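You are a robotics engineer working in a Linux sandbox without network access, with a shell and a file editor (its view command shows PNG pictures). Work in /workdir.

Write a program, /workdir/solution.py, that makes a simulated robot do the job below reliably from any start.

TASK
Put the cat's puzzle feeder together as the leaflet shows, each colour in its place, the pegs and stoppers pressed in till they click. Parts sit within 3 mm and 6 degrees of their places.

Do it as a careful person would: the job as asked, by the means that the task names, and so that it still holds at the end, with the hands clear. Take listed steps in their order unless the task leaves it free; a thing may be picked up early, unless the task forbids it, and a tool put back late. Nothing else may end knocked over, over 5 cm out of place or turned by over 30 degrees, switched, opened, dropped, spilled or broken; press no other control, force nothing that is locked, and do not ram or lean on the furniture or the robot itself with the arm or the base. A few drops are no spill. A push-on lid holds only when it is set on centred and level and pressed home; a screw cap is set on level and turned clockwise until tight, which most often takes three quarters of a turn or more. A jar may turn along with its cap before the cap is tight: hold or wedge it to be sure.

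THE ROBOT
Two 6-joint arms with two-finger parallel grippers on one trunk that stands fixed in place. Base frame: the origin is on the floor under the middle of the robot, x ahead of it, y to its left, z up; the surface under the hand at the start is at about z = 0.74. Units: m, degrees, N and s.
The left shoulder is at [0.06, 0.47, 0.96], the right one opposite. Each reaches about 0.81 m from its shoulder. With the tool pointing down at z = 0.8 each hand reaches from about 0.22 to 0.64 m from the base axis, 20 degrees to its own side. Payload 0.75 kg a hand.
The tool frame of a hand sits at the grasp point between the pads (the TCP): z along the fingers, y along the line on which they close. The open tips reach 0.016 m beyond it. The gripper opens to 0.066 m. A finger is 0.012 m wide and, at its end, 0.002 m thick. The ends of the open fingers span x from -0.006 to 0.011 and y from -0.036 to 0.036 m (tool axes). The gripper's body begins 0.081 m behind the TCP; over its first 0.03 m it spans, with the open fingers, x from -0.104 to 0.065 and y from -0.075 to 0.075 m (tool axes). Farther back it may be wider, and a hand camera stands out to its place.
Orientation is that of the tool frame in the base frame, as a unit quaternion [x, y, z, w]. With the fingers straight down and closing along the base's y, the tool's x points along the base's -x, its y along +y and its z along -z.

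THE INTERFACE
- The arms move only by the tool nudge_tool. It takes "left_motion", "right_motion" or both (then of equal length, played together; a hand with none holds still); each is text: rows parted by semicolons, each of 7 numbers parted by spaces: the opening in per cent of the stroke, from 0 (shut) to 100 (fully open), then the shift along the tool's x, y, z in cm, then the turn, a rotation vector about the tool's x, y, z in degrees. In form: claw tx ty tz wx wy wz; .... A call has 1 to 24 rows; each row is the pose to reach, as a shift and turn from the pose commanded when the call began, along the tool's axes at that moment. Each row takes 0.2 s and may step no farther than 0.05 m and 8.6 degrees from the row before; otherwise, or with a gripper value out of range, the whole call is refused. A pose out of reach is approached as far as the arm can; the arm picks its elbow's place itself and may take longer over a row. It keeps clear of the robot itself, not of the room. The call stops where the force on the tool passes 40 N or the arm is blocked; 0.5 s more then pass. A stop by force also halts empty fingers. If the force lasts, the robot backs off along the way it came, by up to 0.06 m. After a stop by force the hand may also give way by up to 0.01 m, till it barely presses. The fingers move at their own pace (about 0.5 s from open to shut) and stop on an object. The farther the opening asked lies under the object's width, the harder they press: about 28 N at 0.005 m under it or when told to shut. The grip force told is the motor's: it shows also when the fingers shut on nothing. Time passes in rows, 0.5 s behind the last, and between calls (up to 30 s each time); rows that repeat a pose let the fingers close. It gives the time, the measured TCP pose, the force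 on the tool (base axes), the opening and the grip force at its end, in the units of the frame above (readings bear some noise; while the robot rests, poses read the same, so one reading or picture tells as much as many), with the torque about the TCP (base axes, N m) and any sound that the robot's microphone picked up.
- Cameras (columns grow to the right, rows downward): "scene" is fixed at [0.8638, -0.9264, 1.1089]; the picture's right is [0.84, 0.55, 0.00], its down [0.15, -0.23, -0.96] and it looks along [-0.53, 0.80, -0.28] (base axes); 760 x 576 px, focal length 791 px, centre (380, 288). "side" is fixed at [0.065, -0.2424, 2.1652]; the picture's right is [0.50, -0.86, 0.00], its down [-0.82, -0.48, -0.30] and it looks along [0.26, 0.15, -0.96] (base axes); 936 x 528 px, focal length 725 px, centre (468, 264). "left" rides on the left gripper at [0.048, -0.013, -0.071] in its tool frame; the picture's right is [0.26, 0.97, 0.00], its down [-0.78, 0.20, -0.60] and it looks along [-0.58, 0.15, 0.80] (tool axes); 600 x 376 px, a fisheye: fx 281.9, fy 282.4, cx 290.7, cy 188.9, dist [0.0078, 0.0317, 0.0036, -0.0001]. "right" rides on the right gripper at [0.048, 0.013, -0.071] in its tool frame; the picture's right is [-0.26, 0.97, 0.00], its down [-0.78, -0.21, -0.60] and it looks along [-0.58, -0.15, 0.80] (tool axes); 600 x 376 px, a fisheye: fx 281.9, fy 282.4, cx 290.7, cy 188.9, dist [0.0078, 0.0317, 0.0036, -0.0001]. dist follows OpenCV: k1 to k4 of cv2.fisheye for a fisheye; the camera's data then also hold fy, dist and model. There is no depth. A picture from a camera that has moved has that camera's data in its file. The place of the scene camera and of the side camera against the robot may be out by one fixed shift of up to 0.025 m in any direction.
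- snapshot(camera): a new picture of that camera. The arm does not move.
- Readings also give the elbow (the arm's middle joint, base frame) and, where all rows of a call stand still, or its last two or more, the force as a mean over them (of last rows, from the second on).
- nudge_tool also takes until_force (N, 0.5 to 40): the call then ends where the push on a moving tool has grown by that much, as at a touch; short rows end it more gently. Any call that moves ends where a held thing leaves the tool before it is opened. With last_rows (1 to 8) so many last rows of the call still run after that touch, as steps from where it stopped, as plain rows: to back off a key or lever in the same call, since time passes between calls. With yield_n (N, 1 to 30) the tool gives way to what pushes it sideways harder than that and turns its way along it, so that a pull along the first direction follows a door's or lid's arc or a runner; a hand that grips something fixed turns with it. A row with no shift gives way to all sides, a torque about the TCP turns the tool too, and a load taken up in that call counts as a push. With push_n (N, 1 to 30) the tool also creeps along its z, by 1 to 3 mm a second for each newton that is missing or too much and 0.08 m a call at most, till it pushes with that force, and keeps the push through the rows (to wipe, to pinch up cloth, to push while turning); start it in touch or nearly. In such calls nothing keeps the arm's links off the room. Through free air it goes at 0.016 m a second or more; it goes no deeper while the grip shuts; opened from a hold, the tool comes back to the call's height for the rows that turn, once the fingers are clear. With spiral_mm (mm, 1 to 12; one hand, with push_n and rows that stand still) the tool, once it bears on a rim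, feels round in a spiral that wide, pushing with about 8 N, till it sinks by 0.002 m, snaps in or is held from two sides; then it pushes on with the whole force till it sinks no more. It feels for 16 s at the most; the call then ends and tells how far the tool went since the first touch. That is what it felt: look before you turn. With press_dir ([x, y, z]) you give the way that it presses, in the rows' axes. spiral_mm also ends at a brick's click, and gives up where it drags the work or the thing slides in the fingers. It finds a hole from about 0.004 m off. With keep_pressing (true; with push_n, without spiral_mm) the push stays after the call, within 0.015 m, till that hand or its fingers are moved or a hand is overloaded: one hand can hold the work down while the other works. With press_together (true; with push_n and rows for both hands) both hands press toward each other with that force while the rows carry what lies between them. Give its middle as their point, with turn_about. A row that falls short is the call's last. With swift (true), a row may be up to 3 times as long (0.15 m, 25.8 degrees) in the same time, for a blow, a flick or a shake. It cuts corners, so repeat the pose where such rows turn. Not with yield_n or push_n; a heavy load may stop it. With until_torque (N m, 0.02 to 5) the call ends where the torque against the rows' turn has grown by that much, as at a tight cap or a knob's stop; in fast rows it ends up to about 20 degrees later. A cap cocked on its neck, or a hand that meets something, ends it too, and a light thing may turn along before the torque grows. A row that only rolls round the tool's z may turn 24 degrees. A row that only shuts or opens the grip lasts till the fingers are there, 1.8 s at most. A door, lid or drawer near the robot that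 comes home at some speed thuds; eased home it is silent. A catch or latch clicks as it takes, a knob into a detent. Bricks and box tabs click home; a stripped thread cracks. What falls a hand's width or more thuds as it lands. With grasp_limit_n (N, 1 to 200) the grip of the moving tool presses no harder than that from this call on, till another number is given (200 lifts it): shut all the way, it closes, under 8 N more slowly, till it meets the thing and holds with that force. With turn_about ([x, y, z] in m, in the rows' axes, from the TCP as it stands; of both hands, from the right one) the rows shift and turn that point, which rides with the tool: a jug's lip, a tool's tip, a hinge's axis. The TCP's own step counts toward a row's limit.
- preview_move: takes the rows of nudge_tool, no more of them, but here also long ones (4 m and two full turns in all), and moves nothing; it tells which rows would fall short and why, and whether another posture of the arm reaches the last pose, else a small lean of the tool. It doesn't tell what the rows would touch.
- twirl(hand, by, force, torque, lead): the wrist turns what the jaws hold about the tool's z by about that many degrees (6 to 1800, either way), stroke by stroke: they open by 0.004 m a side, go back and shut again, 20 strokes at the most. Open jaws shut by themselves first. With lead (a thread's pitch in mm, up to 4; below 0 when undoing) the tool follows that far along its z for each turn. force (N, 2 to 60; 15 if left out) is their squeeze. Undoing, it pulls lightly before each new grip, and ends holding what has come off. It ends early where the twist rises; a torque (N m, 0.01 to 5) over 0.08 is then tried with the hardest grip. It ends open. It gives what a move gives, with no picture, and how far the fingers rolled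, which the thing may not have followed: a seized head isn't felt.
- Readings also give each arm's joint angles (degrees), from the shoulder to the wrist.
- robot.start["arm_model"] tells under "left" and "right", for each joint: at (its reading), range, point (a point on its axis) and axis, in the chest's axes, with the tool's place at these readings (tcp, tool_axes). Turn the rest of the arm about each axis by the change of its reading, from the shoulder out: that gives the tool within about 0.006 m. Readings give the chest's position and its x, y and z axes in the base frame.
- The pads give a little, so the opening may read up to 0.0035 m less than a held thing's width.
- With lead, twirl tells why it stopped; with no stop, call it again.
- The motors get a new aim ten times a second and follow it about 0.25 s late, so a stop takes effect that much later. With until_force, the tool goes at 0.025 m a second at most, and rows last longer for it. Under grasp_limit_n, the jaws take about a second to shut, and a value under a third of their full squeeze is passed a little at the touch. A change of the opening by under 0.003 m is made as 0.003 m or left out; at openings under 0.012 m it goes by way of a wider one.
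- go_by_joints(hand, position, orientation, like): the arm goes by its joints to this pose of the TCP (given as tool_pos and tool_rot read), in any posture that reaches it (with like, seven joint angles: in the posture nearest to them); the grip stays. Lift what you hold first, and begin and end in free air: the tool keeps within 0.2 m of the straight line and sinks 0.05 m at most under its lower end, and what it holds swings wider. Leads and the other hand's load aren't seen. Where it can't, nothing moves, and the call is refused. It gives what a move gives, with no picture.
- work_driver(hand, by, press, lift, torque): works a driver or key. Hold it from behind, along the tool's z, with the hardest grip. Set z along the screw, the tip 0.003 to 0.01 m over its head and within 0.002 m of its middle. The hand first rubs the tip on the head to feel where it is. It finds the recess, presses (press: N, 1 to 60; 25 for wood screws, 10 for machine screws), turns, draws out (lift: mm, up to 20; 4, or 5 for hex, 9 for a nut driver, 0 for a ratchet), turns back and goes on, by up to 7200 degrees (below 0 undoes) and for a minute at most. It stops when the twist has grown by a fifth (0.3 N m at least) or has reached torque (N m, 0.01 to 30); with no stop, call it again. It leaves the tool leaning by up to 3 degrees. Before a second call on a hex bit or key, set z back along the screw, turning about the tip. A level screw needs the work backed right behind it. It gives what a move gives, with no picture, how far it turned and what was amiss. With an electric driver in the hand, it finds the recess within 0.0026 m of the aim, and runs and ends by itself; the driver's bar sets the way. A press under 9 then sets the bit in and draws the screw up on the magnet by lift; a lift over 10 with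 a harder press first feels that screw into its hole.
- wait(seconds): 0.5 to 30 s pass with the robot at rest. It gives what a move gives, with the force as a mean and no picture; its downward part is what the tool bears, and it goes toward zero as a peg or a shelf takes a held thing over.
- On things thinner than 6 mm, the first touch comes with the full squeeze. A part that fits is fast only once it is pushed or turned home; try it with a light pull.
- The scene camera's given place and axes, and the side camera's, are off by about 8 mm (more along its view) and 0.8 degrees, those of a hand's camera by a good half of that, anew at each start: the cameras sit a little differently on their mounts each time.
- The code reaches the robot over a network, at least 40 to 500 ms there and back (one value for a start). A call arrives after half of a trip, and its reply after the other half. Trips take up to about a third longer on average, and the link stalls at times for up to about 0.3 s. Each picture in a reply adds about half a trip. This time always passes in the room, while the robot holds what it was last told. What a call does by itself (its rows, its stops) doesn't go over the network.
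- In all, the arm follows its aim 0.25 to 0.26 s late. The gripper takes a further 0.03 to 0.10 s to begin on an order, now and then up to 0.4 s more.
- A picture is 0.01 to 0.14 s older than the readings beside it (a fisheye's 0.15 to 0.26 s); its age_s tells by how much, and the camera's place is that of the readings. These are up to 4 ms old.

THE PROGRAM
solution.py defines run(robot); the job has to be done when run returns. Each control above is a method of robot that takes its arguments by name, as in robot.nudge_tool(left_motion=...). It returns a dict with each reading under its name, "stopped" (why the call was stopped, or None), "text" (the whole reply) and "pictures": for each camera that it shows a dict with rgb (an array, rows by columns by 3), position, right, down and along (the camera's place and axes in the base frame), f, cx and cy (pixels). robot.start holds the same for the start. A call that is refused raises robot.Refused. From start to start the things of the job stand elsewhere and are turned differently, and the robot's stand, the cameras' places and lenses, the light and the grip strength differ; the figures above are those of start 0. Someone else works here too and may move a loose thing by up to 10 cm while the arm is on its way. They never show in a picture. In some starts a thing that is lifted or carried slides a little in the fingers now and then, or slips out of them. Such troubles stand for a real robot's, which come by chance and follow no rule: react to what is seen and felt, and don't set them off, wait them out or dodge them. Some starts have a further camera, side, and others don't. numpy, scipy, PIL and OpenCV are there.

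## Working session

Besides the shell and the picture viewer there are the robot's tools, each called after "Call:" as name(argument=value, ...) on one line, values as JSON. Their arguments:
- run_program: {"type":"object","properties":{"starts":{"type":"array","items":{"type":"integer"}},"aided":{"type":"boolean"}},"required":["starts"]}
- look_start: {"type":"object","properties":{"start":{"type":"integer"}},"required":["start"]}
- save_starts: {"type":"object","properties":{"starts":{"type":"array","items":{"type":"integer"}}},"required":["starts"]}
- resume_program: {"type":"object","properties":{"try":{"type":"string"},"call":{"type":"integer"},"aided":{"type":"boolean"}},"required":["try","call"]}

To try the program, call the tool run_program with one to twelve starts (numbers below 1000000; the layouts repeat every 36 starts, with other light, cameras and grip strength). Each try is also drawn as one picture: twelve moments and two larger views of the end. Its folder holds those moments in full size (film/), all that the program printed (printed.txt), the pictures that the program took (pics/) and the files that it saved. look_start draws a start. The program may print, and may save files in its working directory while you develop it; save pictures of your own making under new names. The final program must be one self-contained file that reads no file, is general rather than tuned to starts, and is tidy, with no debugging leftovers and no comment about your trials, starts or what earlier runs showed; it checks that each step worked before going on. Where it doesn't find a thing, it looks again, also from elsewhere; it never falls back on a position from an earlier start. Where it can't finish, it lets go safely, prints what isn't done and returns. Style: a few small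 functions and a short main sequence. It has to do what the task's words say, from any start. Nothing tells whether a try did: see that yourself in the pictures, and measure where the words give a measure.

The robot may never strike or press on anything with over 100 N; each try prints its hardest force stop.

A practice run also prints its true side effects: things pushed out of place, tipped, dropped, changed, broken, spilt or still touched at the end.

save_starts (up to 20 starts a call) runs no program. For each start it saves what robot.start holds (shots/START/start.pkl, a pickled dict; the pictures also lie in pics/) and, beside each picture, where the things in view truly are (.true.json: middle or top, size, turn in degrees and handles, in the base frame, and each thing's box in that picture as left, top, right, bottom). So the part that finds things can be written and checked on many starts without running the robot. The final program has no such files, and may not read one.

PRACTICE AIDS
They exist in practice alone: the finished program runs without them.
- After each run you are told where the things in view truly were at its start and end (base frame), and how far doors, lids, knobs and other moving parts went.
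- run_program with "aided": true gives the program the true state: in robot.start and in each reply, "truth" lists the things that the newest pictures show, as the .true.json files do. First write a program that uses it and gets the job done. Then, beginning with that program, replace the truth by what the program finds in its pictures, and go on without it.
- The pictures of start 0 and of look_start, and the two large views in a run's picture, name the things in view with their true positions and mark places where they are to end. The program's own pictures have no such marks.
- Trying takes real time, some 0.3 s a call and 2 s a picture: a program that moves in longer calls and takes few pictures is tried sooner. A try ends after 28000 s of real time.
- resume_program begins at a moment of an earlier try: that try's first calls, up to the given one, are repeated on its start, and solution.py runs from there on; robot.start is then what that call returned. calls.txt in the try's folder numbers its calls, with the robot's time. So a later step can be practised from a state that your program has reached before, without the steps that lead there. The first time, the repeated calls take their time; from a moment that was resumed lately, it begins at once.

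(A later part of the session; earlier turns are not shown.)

Call:
run_program(starts=[180,181,183,185,188,196,204,208])

```text
start 180: the program ran to its end; ended at 1133 s after 821 calls; force stops 0; side effects: none; picture: runs/014_start180/film.png
truly, at the start (base frame, m): puzzle feeder base middle [0.445, -0.056, 0.763], turned -89.0 degrees; wavy fence middle [0.365, -0.302, 0.771], turned -89.0 degrees; wavy fence middle [0.365, -0.348, 0.771], turned -89.0 degrees; wavy fence middle [0.366, -0.394, 0.771], turned -89.0 degrees; treat well middle [0.472, 0.359, 0.767], turned -180.0 degrees; treat well middle [0.293, 0.17, 0.767], turned -148.0 degrees; treat well middle [0.298, 0.313, 0.767], turned -101.0 degrees; knob cover middle [0.568, 0.159, 0.766], turned 62.0 degrees; knob cover middle [0.388, 0.236, 0.766], turned 161.0 degrees; knob cover middle [0.591, 0.343, 0.761], turned -99.0 degrees; forked post middle [0.464, 0.309, 0.794], turned -89.0 degrees; forked post middle [0.465, 0.249, 0.794], turned -89.0 degrees; treat drum middle [0.574, 0.247, 0.771], turned 170.0 degrees; tall peg middle [0.484, -0.464, 0.761], turned -92.0 degrees; short peg middle [0.367, -0.573, 0.749], turned 75.0 degrees; tall peg middle [0.293, -0.287, 0.761], turned 58.0 degrees
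truly, at the end (base frame, m): puzzle feeder base middle [0.446, -0.056, 0.763], turned -89.0 degrees; wavy fence middle [0.395, -0.112, 0.779], turned -89.0 degrees; wavy fence middle [0.395, -0.151, 0.779], turned -89.0 degrees; wavy fence middle [0.396, -0.189, 0.779], turned -89.0 degrees; treat well middle [0.391, 0.007, 0.775], turned 46.0 degrees; treat well middle [0.392, -0.053, 0.775], turned -109.0 degrees; treat well middle [0.389, 0.069, 0.775], turned -116.0 degrees; knob cover middle [0.39, 0.069, 0.797], turned -1.0 degrees; knob cover middle [0.391, 0.008, 0.797], turned -36.0 degrees; knob cover middle [0.392, -0.053, 0.797], turned 162.0 degrees; forked post middle [0.506, -0.04, 0.802], turned -89.0 degrees; forked post middle [0.504, 0.08, 0.802], turned 91.0 degrees; treat drum middle [0.505, 0.02, 0.824], turned 91.0 degrees; tall peg middle [0.517, -0.1, 0.794], turned -116.0 degrees; short peg middle [0.517, -0.144, 0.783], turned -170.0 degrees; tall peg middle [0.518, -0.188, 0.794], turned -99.0 degrees
po po dr st st ta ta ta sh sh sh fe fe fe we we we re ye bl | calls 821 troubles 3 real 1856 cpu 61

start 181: the program ran to its end; ended at 1554 s after 895 calls; force stops 0; side effects: puzzle post0 on the floor; picture: runs/014_start181/film.png
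truly, at the start (base frame, m): puzzle feeder base middle [0.429, -0.02, 0.763], turned 80.0 degrees; wavy fence middle [0.364, -0.257, 0.771], turned -91.0 degrees; wavy fence middle [0.364, -0.303, 0.771], turned -91.0 degrees; wavy fence middle [0.363, -0.349, 0.771], turned -91.0 degrees; treat well middle [0.393, 0.385, 0.767], turned 74.0 degrees; treat well middle [0.315, 0.28, 0.767], turned 135.0 degrees; treat well middle [0.491, 0.242, 0.767], turned -162.0 degrees; knob cover middle [0.425, 0.315, 0.766], turned -158.0 degrees; knob cover middle [0.361, 0.209, 0.766], turned 1.0 degrees; knob cover middle [0.536, 0.358, 0.766], turned 169.0 degrees; forked post middle [0.484, 0.35, 0.794], turned -91.0 degrees; forked post middle [0.483, 0.29, 0.794], turned -91.0 degrees; treat drum middle [0.657, 0.319, 0.759], turned 86.0 degrees; tall peg middle [0.353, -0.22, 0.761], turned 99.0 degrees; short peg middle [0.43, -0.222, 0.761], turned 60.0 degrees; tall peg middle [0.6, -0.232, 0.757], turned -30.0 degrees
truly, at the end (base frame, m): puzzle feeder base middle [0.429, -0.02, 0.763], turned 80.0 degrees; wavy fence middle [0.364, -0.257, 0.771], turned -91.0 degrees; wavy fence middle [0.364, -0.303, 0.771], turned -91.0 degrees; wavy fence middle [0.363, -0.349, 0.771], turned -91.0 degrees; treat well middle [0.393, 0.385, 0.767], turned 74.0 degrees; treat well middle [0.315, 0.28, 0.767], turned 135.0 degrees; treat well middle [0.491, 0.242, 0.767], turned -162.0 degrees; knob cover middle [0.425, 0.315, 0.766], turned -158.0 degrees; knob cover middle [0.361, 0.209, 0.766], turned 1.0 degrees; knob cover middle [0.536, 0.358, 0.766], turned 169.0 degrees; forked post middle [0.041, -0.285, 0.007], turned -52.0 degrees; forked post middle [0.367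, -0.025, 0.802], turned 80.0 degrees; treat drum middle [0.657, 0.319, 0.759], turned 86.0 degrees; tall peg middle [0.353, -0.22, 0.761], turned 99.0 degrees; short peg middle [0.43, -0.222, 0.761], turned 60.0 degrees; tall peg middle [0.6, -0.232, 0.757], turned -30.0 degrees
Stopped: no post was found. Not done: post, drum, stopper, tall peg, short peg, fence, well, red cover, yellow cover, blue cover
po | calls 895 troubles 12 real 2092 cpu 271

start 183: the program ran to its end; ended at 2170 s after 1088 calls; force stops 0; side effects: none; picture: runs/014_start183/film.png
truly, at the start (base frame, m): puzzle feeder base middle [0.456, 0.028, 0.763], turned -89.0 degrees; wavy fence middle [0.373, -0.217, 0.771], turned -89.0 degrees; wavy fence middle [0.374, -0.263, 0.771], turned -89.0 degrees; wavy fence middle [0.374, -0.309, 0.771], turned -89.0 degrees; treat well middle [0.483, 0.458, 0.764], turned 7.0 degrees; treat well middle [0.323, 0.322, 0.767], turned -89.0 degrees; treat well middle [0.323, 0.242, 0.767], turned -89.0 degrees; knob cover middle [0.404, 0.42, 0.766], turned -16.0 degrees; knob cover middle [0.385, 0.32, 0.766], turned -4.0 degrees; knob cover middle [0.31, 0.4, 0.766], turned 14.0 degrees; forked post middle [0.477, 0.394, 0.794], turned -89.0 degrees; forked post middle [0.478, 0.334, 0.794], turned -89.0 degrees; treat drum middle [0.552, 0.339, 0.777], turned -89.0 degrees; tall peg middle [0.302, -0.311, 0.761], turned 155.0 degrees; short peg middle [0.473, -0.165, 0.761], turned 128.0 degrees; tall peg middle [0.518, -0.175, 0.761], turned -85.0 degrees
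truly, at the end (base frame, m): puzzle feeder base middle [0.456, 0.028, 0.763], turned -89.0 degrees; wavy fence middle [0.373, -0.217, 0.771], turned -89.0 degrees; wavy fence middle [0.374, -0.263, 0.771], turned -89.0 degrees; wavy fence middle [0.374, -0.309, 0.771], turned -89.0 degrees; treat well middle [0.483, 0.461, 0.763], turned 10.0 degrees; treat well middle [0.323, 0.322, 0.767], turned -89.0 degrees; treat well middle [0.324, 0.242, 0.767], turned -89.0 degrees; knob cover middle [0.404, 0.42, 0.766], turned -16.0 degrees; knob cover middle [0.385, 0.319, 0.766], turned -4.0 degrees; knob cover middle [0.31, 0.4, 0.766], turned 14.0 degrees; forked post middle [0.515, 0.164, 0.802], turned -89.0 degrees; forked post middle [0.516, 0.044, 0.802], turned 91.0 degrees; treat drum middle [0.515, 0.102, 0.824], turned 91.0 degrees; tall peg middle [0.302, -0.312, 0.761], turned 155.0 degrees; short peg middle [0.473, -0.166, 0.761], turned 128.0 degrees; tall peg middle [0.518, -0.175, 0.761], turned -85.0 degrees
OUT
po po dr st | calls 1088 troubles 16 real 3001 cpu 192

start 185: the program ran to its end; ended at 1204 s after 770 calls; force stops 0; side effects: none; picture: runs/014_start185/film.png
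truly, at the start (base frame, m): puzzle feeder base middle [0.451, -0.092, 0.763], turned 114.0 degrees; wavy fence middle [0.368, -0.308, 0.771], turned -92.0 degrees; wavy fence middle [0.366, -0.354, 0.771], turned -92.0 degrees; wavy fence middle [0.365, -0.4, 0.771], turned -92.0 degrees; treat well middle [0.332, 0.305, 0.767], turned 87.0 degrees; treat well middle [0.338, 0.232, 0.767], turned -92.0 degrees; treat well middle [0.336, 0.152, 0.767], turned -92.0 degrees; knob cover middle [0.402, 0.219, 0.766], turned 75.0 degrees; knob cover middle [0.411, 0.15, 0.766], turned -92.0 degrees; knob cover middle [0.433, 0.329, 0.766], turned 172.0 degrees; forked post middle [0.495, 0.298, 0.794], turned -92.0 degrees; forked post middle [0.493, 0.238, 0.794], turned -92.0 degrees; treat drum middle [0.569, 0.276, 0.777], turned -90.0 degrees; tall peg middle [0.308, -0.333, 0.761], turned -2.0 degrees; short peg middle [0.419, -0.483, 0.761], turned 113.0 degrees; tall peg middle [0.296, -0.437, 0.761], turned 84.0 degrees
truly, at the end (base frame, m): puzzle feeder base middle [0.451, -0.093, 0.763], turned 114.0 degrees; wavy fence middle [0.368, -0.308, 0.771], turned -92.0 degrees; wavy fence middle [0.366, -0.354, 0.771], turned -92.0 degrees; wavy fence middle [0.365, -0.4, 0.771], turned -92.0 degrees; treat well middle [0.332, 0.305, 0.767], turned 87.0 degrees; treat well middle [0.338, 0.232, 0.767], turned -92.0 degrees; treat well middle [0.336, 0.152, 0.767], turned -92.0 degrees; knob cover middle [0.402, 0.219, 0.766], turned 75.0 degrees; knob cover middle [0.411, 0.15, 0.766], turned -92.0 degrees; knob cover middle [0.433, 0.329, 0.766], turned 172.0 degrees; forked post middle [0.402, -0.131, 0.802], turned -66.0 degrees; forked post middle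 [0.45, -0.24, 0.802], turned -66.0 degrees; treat drum middle [0.426, -0.185, 0.824], turned -67.0 degrees; tall peg middle [0.308, -0.333, 0.761], turned -2.0 degrees; short peg middle [0.419, -0.483, 0.761], turned 113.0 degrees; tall peg middle [0.296, -0.437, 0.761], turned 84.0 degrees
Stopped: the stopper lies otherwise. Not done: stopper, tall peg, short peg, fence, well, red cover, yellow cover, blue cover
po po dr st | calls 754 troubles 18 real 1668 cpu 71

start 188: the program ran to its end; ended at 1295 s after 934 calls; force stops 0; side effects: none; picture: runs/014_start188/film.png
truly, at the start (base frame, m): puzzle feeder base middle [0.502, 0.008, 0.763], turned -90.0 degrees; wavy fence middle [0.415, -0.235, 0.771], turned -90.0 degrees; wavy fence middle [0.414, -0.281, 0.771], turned -90.0 degrees; wavy fence middle [0.414, -0.327, 0.771], turned -90.0 degrees; treat well middle [0.378, 0.421, 0.767], turned -168.0 degrees; treat well middle [0.374, 0.304, 0.767], turned -90.0 degrees; treat well middle [0.613, 0.423, 0.767], turned 51.0 degrees; knob cover middle [0.452, 0.444, 0.76], turned -58.0 degrees; knob cover middle [0.352, 0.171, 0.766], turned -89.0 degrees; knob cover middle [0.533, 0.444, 0.76], turned -19.0 degrees; forked post middle [0.53, 0.373, 0.794], turned -90.0 degrees; forked post middle [0.529, 0.313, 0.794], turned -90.0 degrees; treat drum middle [0.653, 0.324, 0.769], turned 27.0 degrees; tall peg middle [0.63, -0.287, 0.761], turned 6.0 degrees; short peg middle [0.629, -0.202, 0.761], turned -6.0 degrees; tall peg middle [0.374, -0.122, 0.761], turned -14.0 degrees
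truly, at the end (base frame, m): puzzle feeder base middle [0.502, 0.008, 0.763], turned -91.0 degrees; wavy fence middle [0.449, -0.085, 0.779], turned 90.0 degrees; wavy fence middle [0.452, -0.123, 0.787], turned 90.0 degrees; wavy fence middle [0.45, -0.047, 0.779], turned 89.0 degrees; treat well middle [0.449, 0.072, 0.775], turned 94.0 degrees; treat well middle [0.448, 0.012, 0.775], turned -78.0 degrees; treat well middle [0.45, 0.133, 0.775], turned -103.0 degrees; knob cover middle [0.45, 0.132, 0.797], turned 121.0 degrees; knob cover middle [0.449, 0.071, 0.797], turned 11.0 degrees; knob cover middle [0.448, 0.013, 0.797], turned -175.0 degrees; forked post middle [0.563, 0.022, 0.802], turned -90.0 degrees; forked post middle [0.564, 0.143, 0.802], turned -91.0 degrees; treat drum middle [0.564, 0.081, 0.824], turned -90.0 degrees; tall peg middle [0.526, -0.081, 0.794], turned 155.0 degrees; short peg middle [0.525, -0.125, 0.783], turned -35.0 degrees; tall peg middle [0.571, -0.125, 0.793], turned -116.0 degrees
po po dr st st ta ta ta sh sh sh fe fe fe we we we re ye bl | calls 934 troubles 5 real 2164 cpu 66

start 196: the program ran to its end; ended at 1657 s after 1168 calls; force stops 0; side effects: none; picture: runs/014_start196/film.png
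truly, at the start (base frame, m): puzzle feeder base middle [0.455, -0.062, 0.763], turned -90.0 degrees; wavy fence middle [0.368, -0.305, 0.771], turned -90.0 degrees; wavy fence middle [0.368, -0.351, 0.771], turned -90.0 degrees; wavy fence middle [0.368, -0.397, 0.771], turned -90.0 degrees; treat well middle [0.345, 0.354, 0.767], turned 94.0 degrees; treat well middle [0.326, 0.234, 0.767], turned -90.0 degrees; treat well middle [0.326, 0.154, 0.767], turned -90.0 degrees; knob cover middle [0.415, 0.265, 0.766], turned -16.0 degrees; knob cover middle [0.401, 0.154, 0.766], turned -90.0 degrees; knob cover middle [0.481, 0.374, 0.76], turned 13.0 degrees; forked post middle [0.482, 0.303, 0.794], turned -90.0 degrees; forked post middle [0.481, 0.243, 0.794], turned -90.0 degrees; treat drum middle [0.606, 0.329, 0.769], turned -27.0 degrees; tall peg middle [0.3, -0.302, 0.761], turned 40.0 degrees; short peg middle [0.477, -0.47, 0.761], turned 49.0 degrees; tall peg middle [0.39, -0.519, 0.749], turned -68.0 degrees
truly, at the end (base frame, m): puzzle feeder base middle [0.455, -0.062, 0.763], turned -90.0 degrees; wavy fence middle [0.403, -0.118, 0.779], turned -90.0 degrees; wavy fence middle [0.405, -0.194, 0.787], turned -90.0 degrees; wavy fence middle [0.403, -0.156, 0.779], turned -90.0 degrees; treat well middle [0.345, 0.354, 0.767], turned 94.0 degrees; treat well middle [0.327, 0.234, 0.767], turned -90.0 degrees; treat well middle [0.326, 0.154, 0.767], turned -90.0 degrees; knob cover middle [0.415, 0.264, 0.766], turned -16.0 degrees; knob cover middle [0.401, 0.154, 0.766], turned -90.0 degrees; knob cover middle [0.482, 0.376, 0.76], turned 12.0 degrees; forked post middle [0.516, 0.072, 0.802], turned 90.0 degrees; forked post middle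 [0.515, -0.047, 0.802], turned -90.0 degrees; treat drum middle [0.516, 0.012, 0.824], turned -90.0 degrees; tall peg middle [0.479, -0.151, 0.794], turned -67.0 degrees; short peg middle [0.478, -0.195, 0.783], turned -14.0 degrees; tall peg middle [0.524, -0.196, 0.794], turned -33.0 degrees
CRASH re=signature)
    raise LinAlgError("Matrix is not positive definite")
numpy.linalg.LinAlgError: Matrix is not positive definite

po po dr st st ta ta ta sh sh sh fe fe fe | calls 1165 troubles 17 real 2662 cpu 97

start 204: the program ran to its end; ended at 558 s after 359 calls; force stops 9, the hardest at 41 N; side effects: puzzle peg0 on the floor; picture: runs/014_start204/film.png
truly, at the start (base frame, m): puzzle feeder base middle [0.455, -0.06, 0.763], turned -90.0 degrees; wavy fence middle [0.37, -0.304, 0.771], turned -90.0 degrees; wavy fence middle [0.37, -0.35, 0.771], turned -90.0 degrees; wavy fence middle [0.37, -0.396, 0.771], turned -90.0 degrees; treat well middle [0.337, 0.148, 0.767], turned -12.0 degrees; treat well middle [0.424, 0.156, 0.767], turned 58.0 degrees; treat well middle [0.308, 0.066, 0.767], turned 76.0 degrees; knob cover middle [0.4, 0.235, 0.766], turned -90.0 degrees; knob cover middle [0.593, 0.172, 0.766], turned -88.0 degrees; knob cover middle [0.411, 0.374, 0.761], turned 10.0 degrees; forked post middle [0.48, 0.305, 0.794], turned -90.0 degrees; forked post middle [0.48, 0.245, 0.794], turned -90.0 degrees; treat drum middle [0.735, 0.337, 0.759], turned 93.0 degrees; tall peg middle [0.353, -0.437, 0.761], turned 97.0 degrees; short peg middle [0.492, -0.512, 0.749], turned -25.0 degrees; tall peg middle [0.605, -0.378, 0.758], turned 27.0 degrees
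truly, at the end (base frame, m): puzzle feeder base middle [0.455, -0.06, 0.763], turned -90.0 degrees; wavy fence middle [0.37, -0.304, 0.771], turned -90.0 degrees; wavy fence middle [0.37, -0.35, 0.771], turned -90.0 degrees; wavy fence middle [0.37, -0.396, 0.771], turned -90.0 degrees; treat well middle [0.337, 0.148, 0.767], turned -12.0 degrees; treat well middle [0.424, 0.156, 0.767], turned 58.0 degrees; treat well middle [0.308, 0.066, 0.767], turned 76.0 degrees; knob cover middle [0.4, 0.235, 0.766], turned -90.0 degrees; knob cover middle [0.593, 0.172, 0.766], turned -88.0 degrees; knob cover middle [0.411, 0.375, 0.76], turned 10.0 degrees; forked post middle [0.515, -0.045, 0.802], turned -90.0 degrees; forked post middle [0.516, 0.075, 0.802], turned -90.0 degrees; treat drum middle [0.515, 0.014, 0.824], turned 90.0 degrees; tall peg middle [0.614, -1.483, 0.009], turned 73.0 degrees; short peg middle [0.492, -0.512, 0.749], turned -25.0 degrees; tall peg middle [0.606, -0.378, 0.757], turned 28.0 degrees
Stopped: stopped in row 12 (right hand): the force on the tool passed its limit at 41 N (the readings are from after the stop); the commanded pose is now the measured one. Not done: stopper, tall peg, short peg, fence, well, red cover, yellow cover, blue cover
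po po dr st | calls 359 troubles 13 real 807 cpu 43

start 208: the program ran to its end; ended at 691 s after 380 calls; force stops 0; side effects: none; picture: runs/014_start208/film.png
truly, at the start (base frame, m): puzzle feeder base middle [0.44, -0.109, 0.763], turned 175.0 degrees; wavy fence middle [0.363, -0.313, 0.771], turned -91.0 degrees; wavy fence middle [0.362, -0.359, 0.771], turned -91.0 degrees; wavy fence middle [0.362, -0.405, 0.771], turned -91.0 degrees; treat well middle [0.385, 0.315, 0.767], turned 22.0 degrees; treat well middle [0.477, 0.363, 0.762], turned 31.0 degrees; treat well middle [0.582, 0.122, 0.767], turned 16.0 degrees; knob cover middle [0.401, 0.226, 0.766], turned -91.0 degrees; knob cover middle [0.323, 0.229, 0.766], turned -124.0 degrees; knob cover middle [0.499, 0.075, 0.766], turned -28.0 degrees; forked post middle [0.482, 0.295, 0.794], turned -91.0 degrees; forked post middle [0.481, 0.235, 0.794], turned -91.0 degrees; treat drum middle [0.344, 0.127, 0.771], turned 177.0 degrees; tall peg middle [0.361, -0.257, 0.761], turned 0.0 degrees; short peg middle [0.487, -0.268, 0.761], turned 62.0 degrees; tall peg middle [0.306, -0.338, 0.761], turned 17.0 degrees
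truly, at the end (base frame, m): puzzle feeder base middle [0.44, -0.109, 0.763], turned 175.0 degrees; wavy fence middle [0.363, -0.313, 0.771], turned -91.0 degrees; wavy fence middle [0.362, -0.359, 0.771], turned -91.0 degrees; wavy fence middle [0.362, -0.405, 0.771], turned -91.0 degrees; treat well middle [0.385, 0.315, 0.767], turned 22.0 degrees; treat well middle [0.477, 0.364, 0.762], turned 31.0 degrees; treat well middle [0.582, 0.122, 0.767], turned 16.0 degrees; knob cover middle [0.401, 0.226, 0.766], turned -91.0 degrees; knob cover middle [0.323, 0.229, 0.766], turned -124.0 degrees; knob cover middle [0.499, 0.075, 0.766], turned -28.0 degrees; forked post middle [0.383, 0.44, 0.747], turned -1.0 degrees; forked post middle [0.483, 0.295, 0.794], turned -91.0 degrees; treat drum middle [0.344, 0.127, 0.771], turned 177.0 degrees; tall peg middle [0.361, -0.257, 0.761], turned 0.0 degrees; short peg middle [0.487, -0.268, 0.761], turned 62.0 degrees; tall peg middle [0.306, -0.337, 0.761], turned 17.0 degrees
Stopped: it found no way there; nothing moved. Not done: post, drum, stopper, tall peg, short peg, fence, well, red cover, yellow cover, blue cover
 | calls 368 troubles 12 real 949 cpu 38
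```

```bash
cd /workdir; for r in runs/014_*; do echo "== $r"; grep -E "TROUBLE|DONE|HOOK" $r/trace.txt | cut -c1-90 | sed -E 's/ +/ /g; s/TROUBLE/T/; s/DONE //' | tr '\n' ';' | cut -c1-1500; echo; done
```

```text
== runs/014_start180
 53 post 20; 87 T the post isn't where it was; 113 T the post lies otherwise; 133 post 80; 175 drum 42; 196 stopper 21; 218 stopper 22; 245 tall peg 27; 286 tall peg 41; 327 tall peg 41; 352 short peg 25; 425 short peg 73; 483 short peg 58; 503 fence 20; 521 fence 18; 549 fence 28; 569 well 20; 571 T the well lies otherwise; 638 well 69; 715 well 77; 747 red cover 32; 771 yellow cover 24; 819 blue cover 48;

== runs/014_start181
 59 post 21; 84 T the post isn't where it was; 161 T no post was found; 237 T no post was found; 310 T no post was found; 382 T no post was found; 454 T no post was found; 527 T no post was found; 601 T no post was found; 677 T no post was found; 749 T no post was found; 821 T no post was found; 893 T no post was found;

== runs/014_start183
 89 post 30; 112 post 23; 149 drum 37; 152 T the stopper lies otherwise; 216 T the stopper isn't where it was; 223 T the stopper lies otherwise; 275 T the stopper won't go in; 323 T the stopper won't go in; 370 T the stopper won't go in; 418 T the stopper won't go in; 420 stopper 271; 494 T no stopper was found; 567 T no stopper was found; 640 T no stopper was found; 715 T no stopper was found; 788 T no stopper was found; 861 T no stopper was found; 936 T no stopper was found;1009 T no stopper was found;1082 T no stopper was found;

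== runs/014_start185
 120 post 35; 131 T it found no way there; nothing moved; 177 T it found no way there; nothing moved; 222 T it found no way there; nothing moved; 256 T it found no way there; nothing moved; 292 T it found no way there; nothing moved; 374 post 254; 399 drum 25; 406 T the stopper isn't where it was; 447 stopper 48; 509 T it found no way there; nothing moved; 531 T it found no way there; nothing moved; 553 T it found no way there; nothing moved; 575 T it found no way there; nothing moved; 600 T it found no way there; nothing moved; 623 T it found no way there; nothing moved; 646 T it found no way there; nothing moved; 669 T it found no way there; nothing moved; 693 T it found no way there; nothing moved; 716 T it found no way there; nothing moved; 740 T it found no way there; nothing moved; 752 T the stopper lies otherwise;

== runs/014_start188
 52 post 19; 70 post 18; 92 drum 22; 94 T the stopper lies otherwise; 116 stopper 24; 138 stopper 22; 170 tall peg 32; 210 tall peg 40; 244 tall peg 34; 285 short peg 41; 292 T stopped in row 4 (right hand): the held thing left the tool; the commanded po; 375 short peg 90; 437 short peg 62; 470 fence 33; 496 fence 26; 540 fence 44; 549 T stopped in row 5 (left hand): the held thing left the tool; the commanded pos; 661 well 121; 704 T the well isn't where it was; 752 T the well lies otherwise; 772 well 111; 853 well 81; 877 red cover 24; 901 yellow cover 24; 932 blue cover 31;

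== runs/014_start196
 150 T the post isn't where it was; 182 post 80; 215 T stopped in row 5 (right hand): the held thing left the tool; the commanded po; 232 T it found no way there; nothing moved; 251 T the post lies otherwise; 269 T it found no way there; nothing moved; 295 T it found no way there; nothing moved; 377 T the post lies otherwise; 400 post 218; 441 drum 41; 469 stopper 28; 473 T the stopper lies otherwise; 476 T the stopper lies otherwise; 484 T the fingers missed the stopper; 513 T the fingers missed the stopper; 553 T stopped in row 5 (right hand): the held thing left the tool; the commanded po; 593 T the stopper won't go in; 624 stopper 155; 663 tall peg 39; 711 T the tall peg isn't where it was; 739 tall peg 76; 787 T the tall peg isn't where it was; 817 tall peg 78; 854 T the short peg isn't where it was; 895 T the short peg isn't where it was; 978 short peg 161;1026 short peg 48;1071 short peg 45;1091 fence 20;1113 fence 22;1159 fence 46;

== runs/014_start204
 69 post 21; 97 post 28; 117 drum 20; 119 T the stopper lies otherwise; 145 stopper 28; 155 T the base or the mat has moved; 173 T the stopper isn't where it was; 245 T no stopper was found; 255 T stopped in row 16 (right hand): the force on the tool passed its limit at 40 ; 269 T stopped in row 12 (right hand): the force on the tool passed its limit at 40 ; 279 T stopped in row 16 (right hand): the force on the tool passed its limit at 40 ; 293 T stopped in row 12 (right hand): the force on the tool passed its limit at 40 ; 307 T stopped in row 12 (right hand): the force on the tool passed its limit at 40 ; 317 T stopped in row 16 (right hand): the force on the tool passed its limit at 40 ; 327 T stopped in row 16 (right hand): the force on the tool passed its limit at 40 ; 341 T stopped in row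 12 (right hand): the force on the tool passed its limit at 40 ; 355 T stopped in row 12 (right hand): the force on the tool passed its limit at 41 ;

== runs/014_start208
 44 T it found no way there; nothing moved; 70 T it found no way there; nothing moved; 94 T it found no way there; nothing moved; 120 T it found no way there; nothing moved; 154 T it found no way there; nothing moved; 184 T it found no way there; nothing moved; 210 T it found no way there; nothing moved; 237 T it found no way there; nothing moved; 273 T it found no way there; nothing moved; 298 T it found no way there; nothing moved; 324 T it found no way there; nothing moved; 354 T it found no way there; nothing moved;
```

View /workdir/runs/014_start180/film.png

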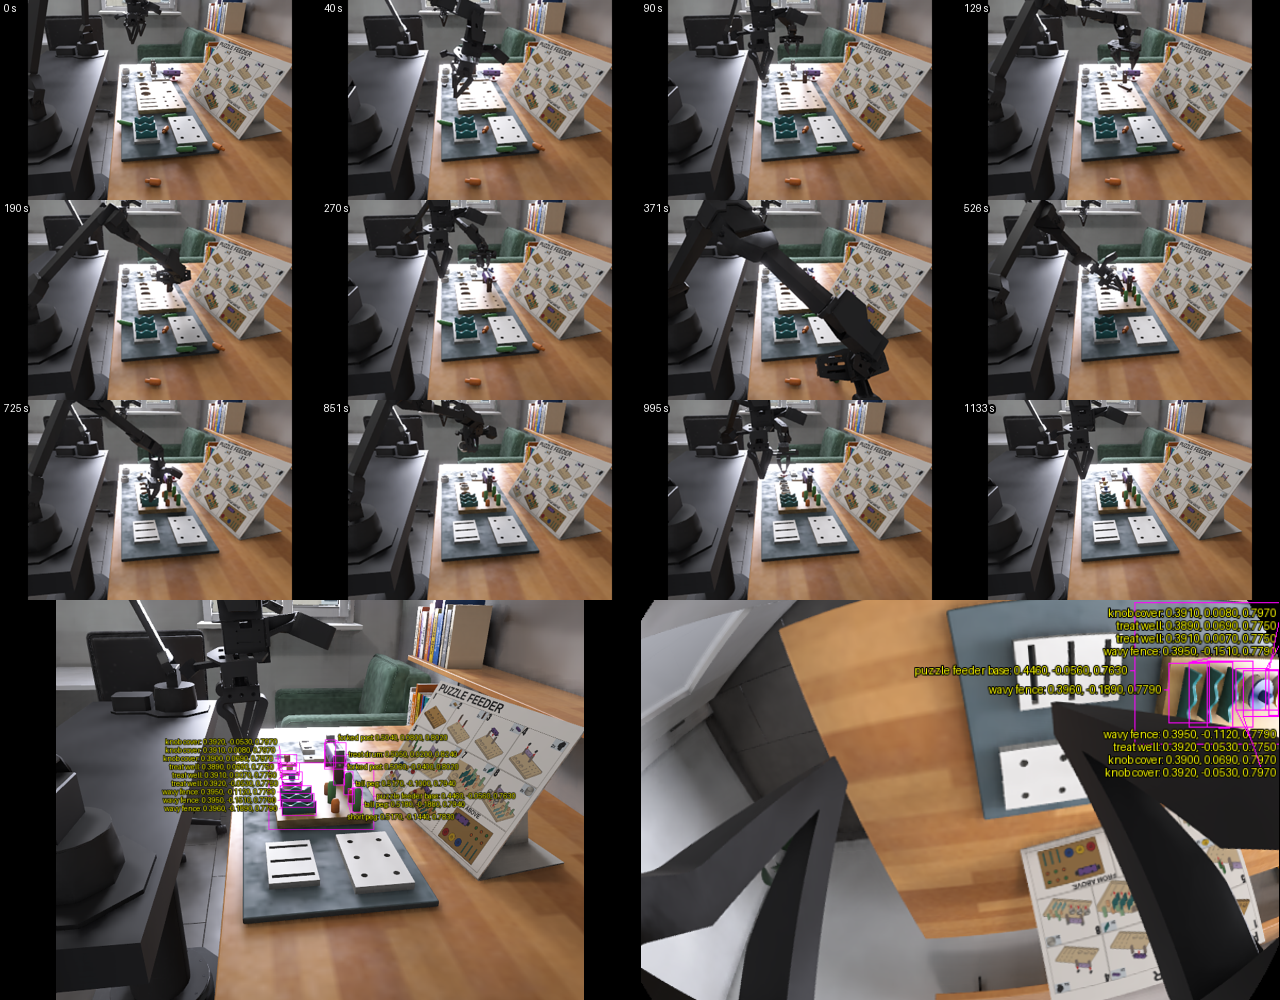

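```bash
cd /workdir; cat > dev/tr.sh <<'E'
# tr.sh RUN from to : compact trace
awk -v a=$2 -v b=$3 '$1>=a && $1<=b' /workdir/runs/$1/trace.txt | sed -E 's/ +/ /g; s/\[ /[/g; s/\. / /g; s/\.\]/]/g; s/-0 /0 /g' | cut -c1-${4:-130}
E
sh dev/tr.sh 014_start180 0 135
```

```text
 33 survey 14 po83 po81 fe85 fe80 fe78 dr78 re84 ye76 bl80 ta92 ta88 ta83 sh83 sh74 sh62 we85 we84 we69 st71 st69 missing [] hints
 33 ===== post [-135 60 8]
 33 plan post [-304.5 24.8 42.5] up [0 0 1] left w22 o38 lean -10 c0.0 doubt 0.0 (False,)
 36 recheck 0.67 [0.8 1.2]
 39 closed w21.0 miss [-1 -0.7 0.7 -0.2 -0.1 0.3]
 41 grip 160/174 w21.0 [0.1 0 -0.1 0.6 0 0.2] slid 0.00 reg 134/168
 41 place GOAL [-135 59.9 8 ] cost 0.2 rest 0.0 lean -10 q [38 53 51 10 71 128]
 44 grip 142/172 w21.0 [-0.1 0 0.1 -0.1 -0.2 0 ] slid 0.01 reg 307/325
 45 at [-1.8 0.6 6.8] [0 0.2 0 ] F [2 -1 4]
 46 grip 143/170 w21.0 [0 0 0 0 0.1 0 ] slid 0.01 reg 316/329
 47 at [-1.3 -0.4 1.9] [-0.2 0.1 0 ] F [0 0 3]
 48 at [-0.8 0 -6.9] [-0.1 0.1 0.1] F [2 -2 3]
 49 at [-0.5 0.4 -13.1] [0.1 0.1 0.1] F [4 -1 8]
 50 at [-0.3 0.4 -13 ] [0 0 0.1] F [0 -1 0]
 50 let_go w21.0
 53 recheck 0.76 [0.9 0.4]
 53 DONE post 20
 53 ===== post [-15 60 8]
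 53 plan post [-364.5 24.8 42 ] up [0 0 1] left w22 o38 lean 40 c0.4 doubt 0.0 (False,)
 56 recheck 0.60 [0.8 1.4]
 59 closed w21.0 miss [0.1 0.3 -0.1 0 0 0 ]
 61 grip 171/196 w21.0 [-0.1 0 -0.4 1 -0.3 -0.5] slid 0.01 reg 130/156
 61 place GOAL [-15 59.6 8 ] cost 1.0 rest 0.0 lean 39 q [40 58 45 37 53 -63]
 63 grip 173/199 w21.0 [0.1 0.1 0 0 0.1 0.1] slid 0.01 reg 302/310
 64 at [-1.9 -2.1 3.6] [-0.2 0.5 -0.1] F [-10 7 2]
 65 grip 173/200 w21.0 [0 0 0 -0.1 0.1 0 ] slid -0.05 reg 332/348
 66 at [-1.9 -1.5 0.3] [-0.2 0.6 -0.1] F [-16 13 2]
 67 at [1.2 1.9 -0.1] [0.4 -0.3 0.2] F [2 -2 7]
 68 at [-2.8 -1.2 1.9] [-0.4 0.7 -0.2] F [0 0 -6]
 69 grip 166/197 w21.0 [0 0 0 -0.2 -0.1 0.2] slid 0.06 reg 327/337
 70 at [-0.7 0.4 3.9] [0.1 0.1 0.1] F [-1 1 -4]
 71 at [1.1 0.5 -2.2] [0.1 -0.3 -0.1] F [-1 2 6]
 72 at [-0.7 0 6.4] [0 0.1 -0.1] F [11 -10 -3]
 73 grip 159/199 w21.0 [0.3 0 0 -0.1 0.8 -0.1] slid 0.06 reg 326/333
 74 at [-0.1 -0.2 3.4] [0.1 0.2 -0.3] F [17 -15 -2]
 75 at [-1.4 -0.3 -6.5] [-0.1 0.3 -0.1] F [2 -2 4]
 76 at [2.6 1.7 -6.7] [0.4 -0.8 0.3] F [-4 3 10]
 77 at [2.6 1.6 -6.7] [0.3 -0.7 0.1] F [-11 9 8]
 78 at [2.7 1.7 -6.8] [0.3 -0.8 0.3] F [9 -8 14]
 79 at [2.8 1.5 -6.6] [0.3 -0.8 0.3] F [0 0 -0]
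 79 let_go w21.0
 82 recheck 0.20 [23.3 99.5]
 87 recheck 0.29 [25.8 94.3]
 87 TROUBLE the post isn't where it was
 87 recover
 91 survey 4 fe85 fe80 fe78 dr78 re84 ye76 bl80 ta92 ta88 ta83 sh83 sh74 sh62 we85 we84 we69 st71 st69 po81 missing [] hints 0
 91 plan post [-58.1 47.1 28.8] up [1 0 -0] right* w25 o41 lean -31 c3.4 doubt 0.4 (False,)
 93 recheck 0.67 [0.1 0.7]
 96 closed w21.0 miss [-0.8 0.1 0.8 -0.1 0 0.2]
 98 grip 13/149 w21.0 [-0.1 0 0 0.1 0 -0.1] slid -0.01 reg 237/246
 98 place spot [562.5 40 -5.1] cost 1.6 rest 4.2 lean -31 q [-27 38 103 46 49 57]
 100 grip 11/149 w21.0 [0 0 0 0 0 0] slid -0.00 reg 40/43
 101 at [0.5 0 8.5] [-0.2 0 0 ] F [-8 5 4]
 102 at [0.6 0.6 -0.4] [0.1 0 0 ] F [1 0 5]
 103 at [0.7 0.7 -0.6] [0.1 0 -0.1] F [0 0 -0]
 103 let_go w21.0
 106 recheck 0.50 [4.4 161.5]
 106 plan post [521.2 38.7 -1.1] up [0 1 -0] right w14 o30 lean 50 c0.1 doubt 0.4 (False,)
 109 recheck 0.42 [12.1 176.2]
 113 recheck 0.62 [6.6 179.6]
 113 TROUBLE the post lies otherwise
 113 recover
 113 plan post [521 33.5 -5.1] up [1 0 0] right w22 o38 lean -30 c0.0 doubt 0.8 (False,)
 115 recheck 0.75 [0.5 0.5]
 118 closed w21.0 miss [-0.9 -0.8 0.4 0.2 -0.3 0 ]
 120 grip 152/162 w21.0 [0.4 -0.1 -0.3 -0.1 -0.1 0.2] slid 0.01 reg 18/18
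 120 place GOAL [-15.2 59.3 8 ] cost 0.9 rest 0.0 lean 60 q [28 53 72 78 54 -109]
 122 grip 151/160 w21.0 [-0.2 0 0.1 0 0.2 0.1] slid 0.00 reg 131/161
 123 at [1.3 -1.8 5.1] [-0.2 -0.5 0 ] F [-12 -6 4]
 124 look [73 108] [93 113] base moved [3.3 0.3 0.1]
 124 grip 149/162 w21.0 [0 0.1 -0.1 -0.1 0.1 0 ] slid -0.00 reg 181/206
 125 at [1.1 -0.4 1.5] [0.1 -0.5 0 ] F [-12 -6 4]
 126 at [1.5 -0.2 -7.8] [0 -0.6 0.1] F [-12 -6 4]
 127 at [0.2 0.3 -11.8] [-0.2 -0.1 -0.1] F [-13 -10 10]
 128 at [-0.2 0.4 -11.6] [0.2 0.1 0.1] F [-2 -2 10]
 129 at [-0.2 0.4 -11.8] [0.1 0.3 0.1] F [1 -3 13]
 130 at [-0.3 0.5 -11.8] [0.1 0.3 0.1] F [2 0 -0]
 130 let_go w21.0
 133 recheck 0.70 [0.8 0.7]
 133 DONE post 80
 133 ===== drum [-75 60 71.5]
 133 plan drum [-301.3 132 19.3] up [1 -0.1 0 ] left w38 o54 lean 22 c0.0 doubt 0.0 (False,)
```

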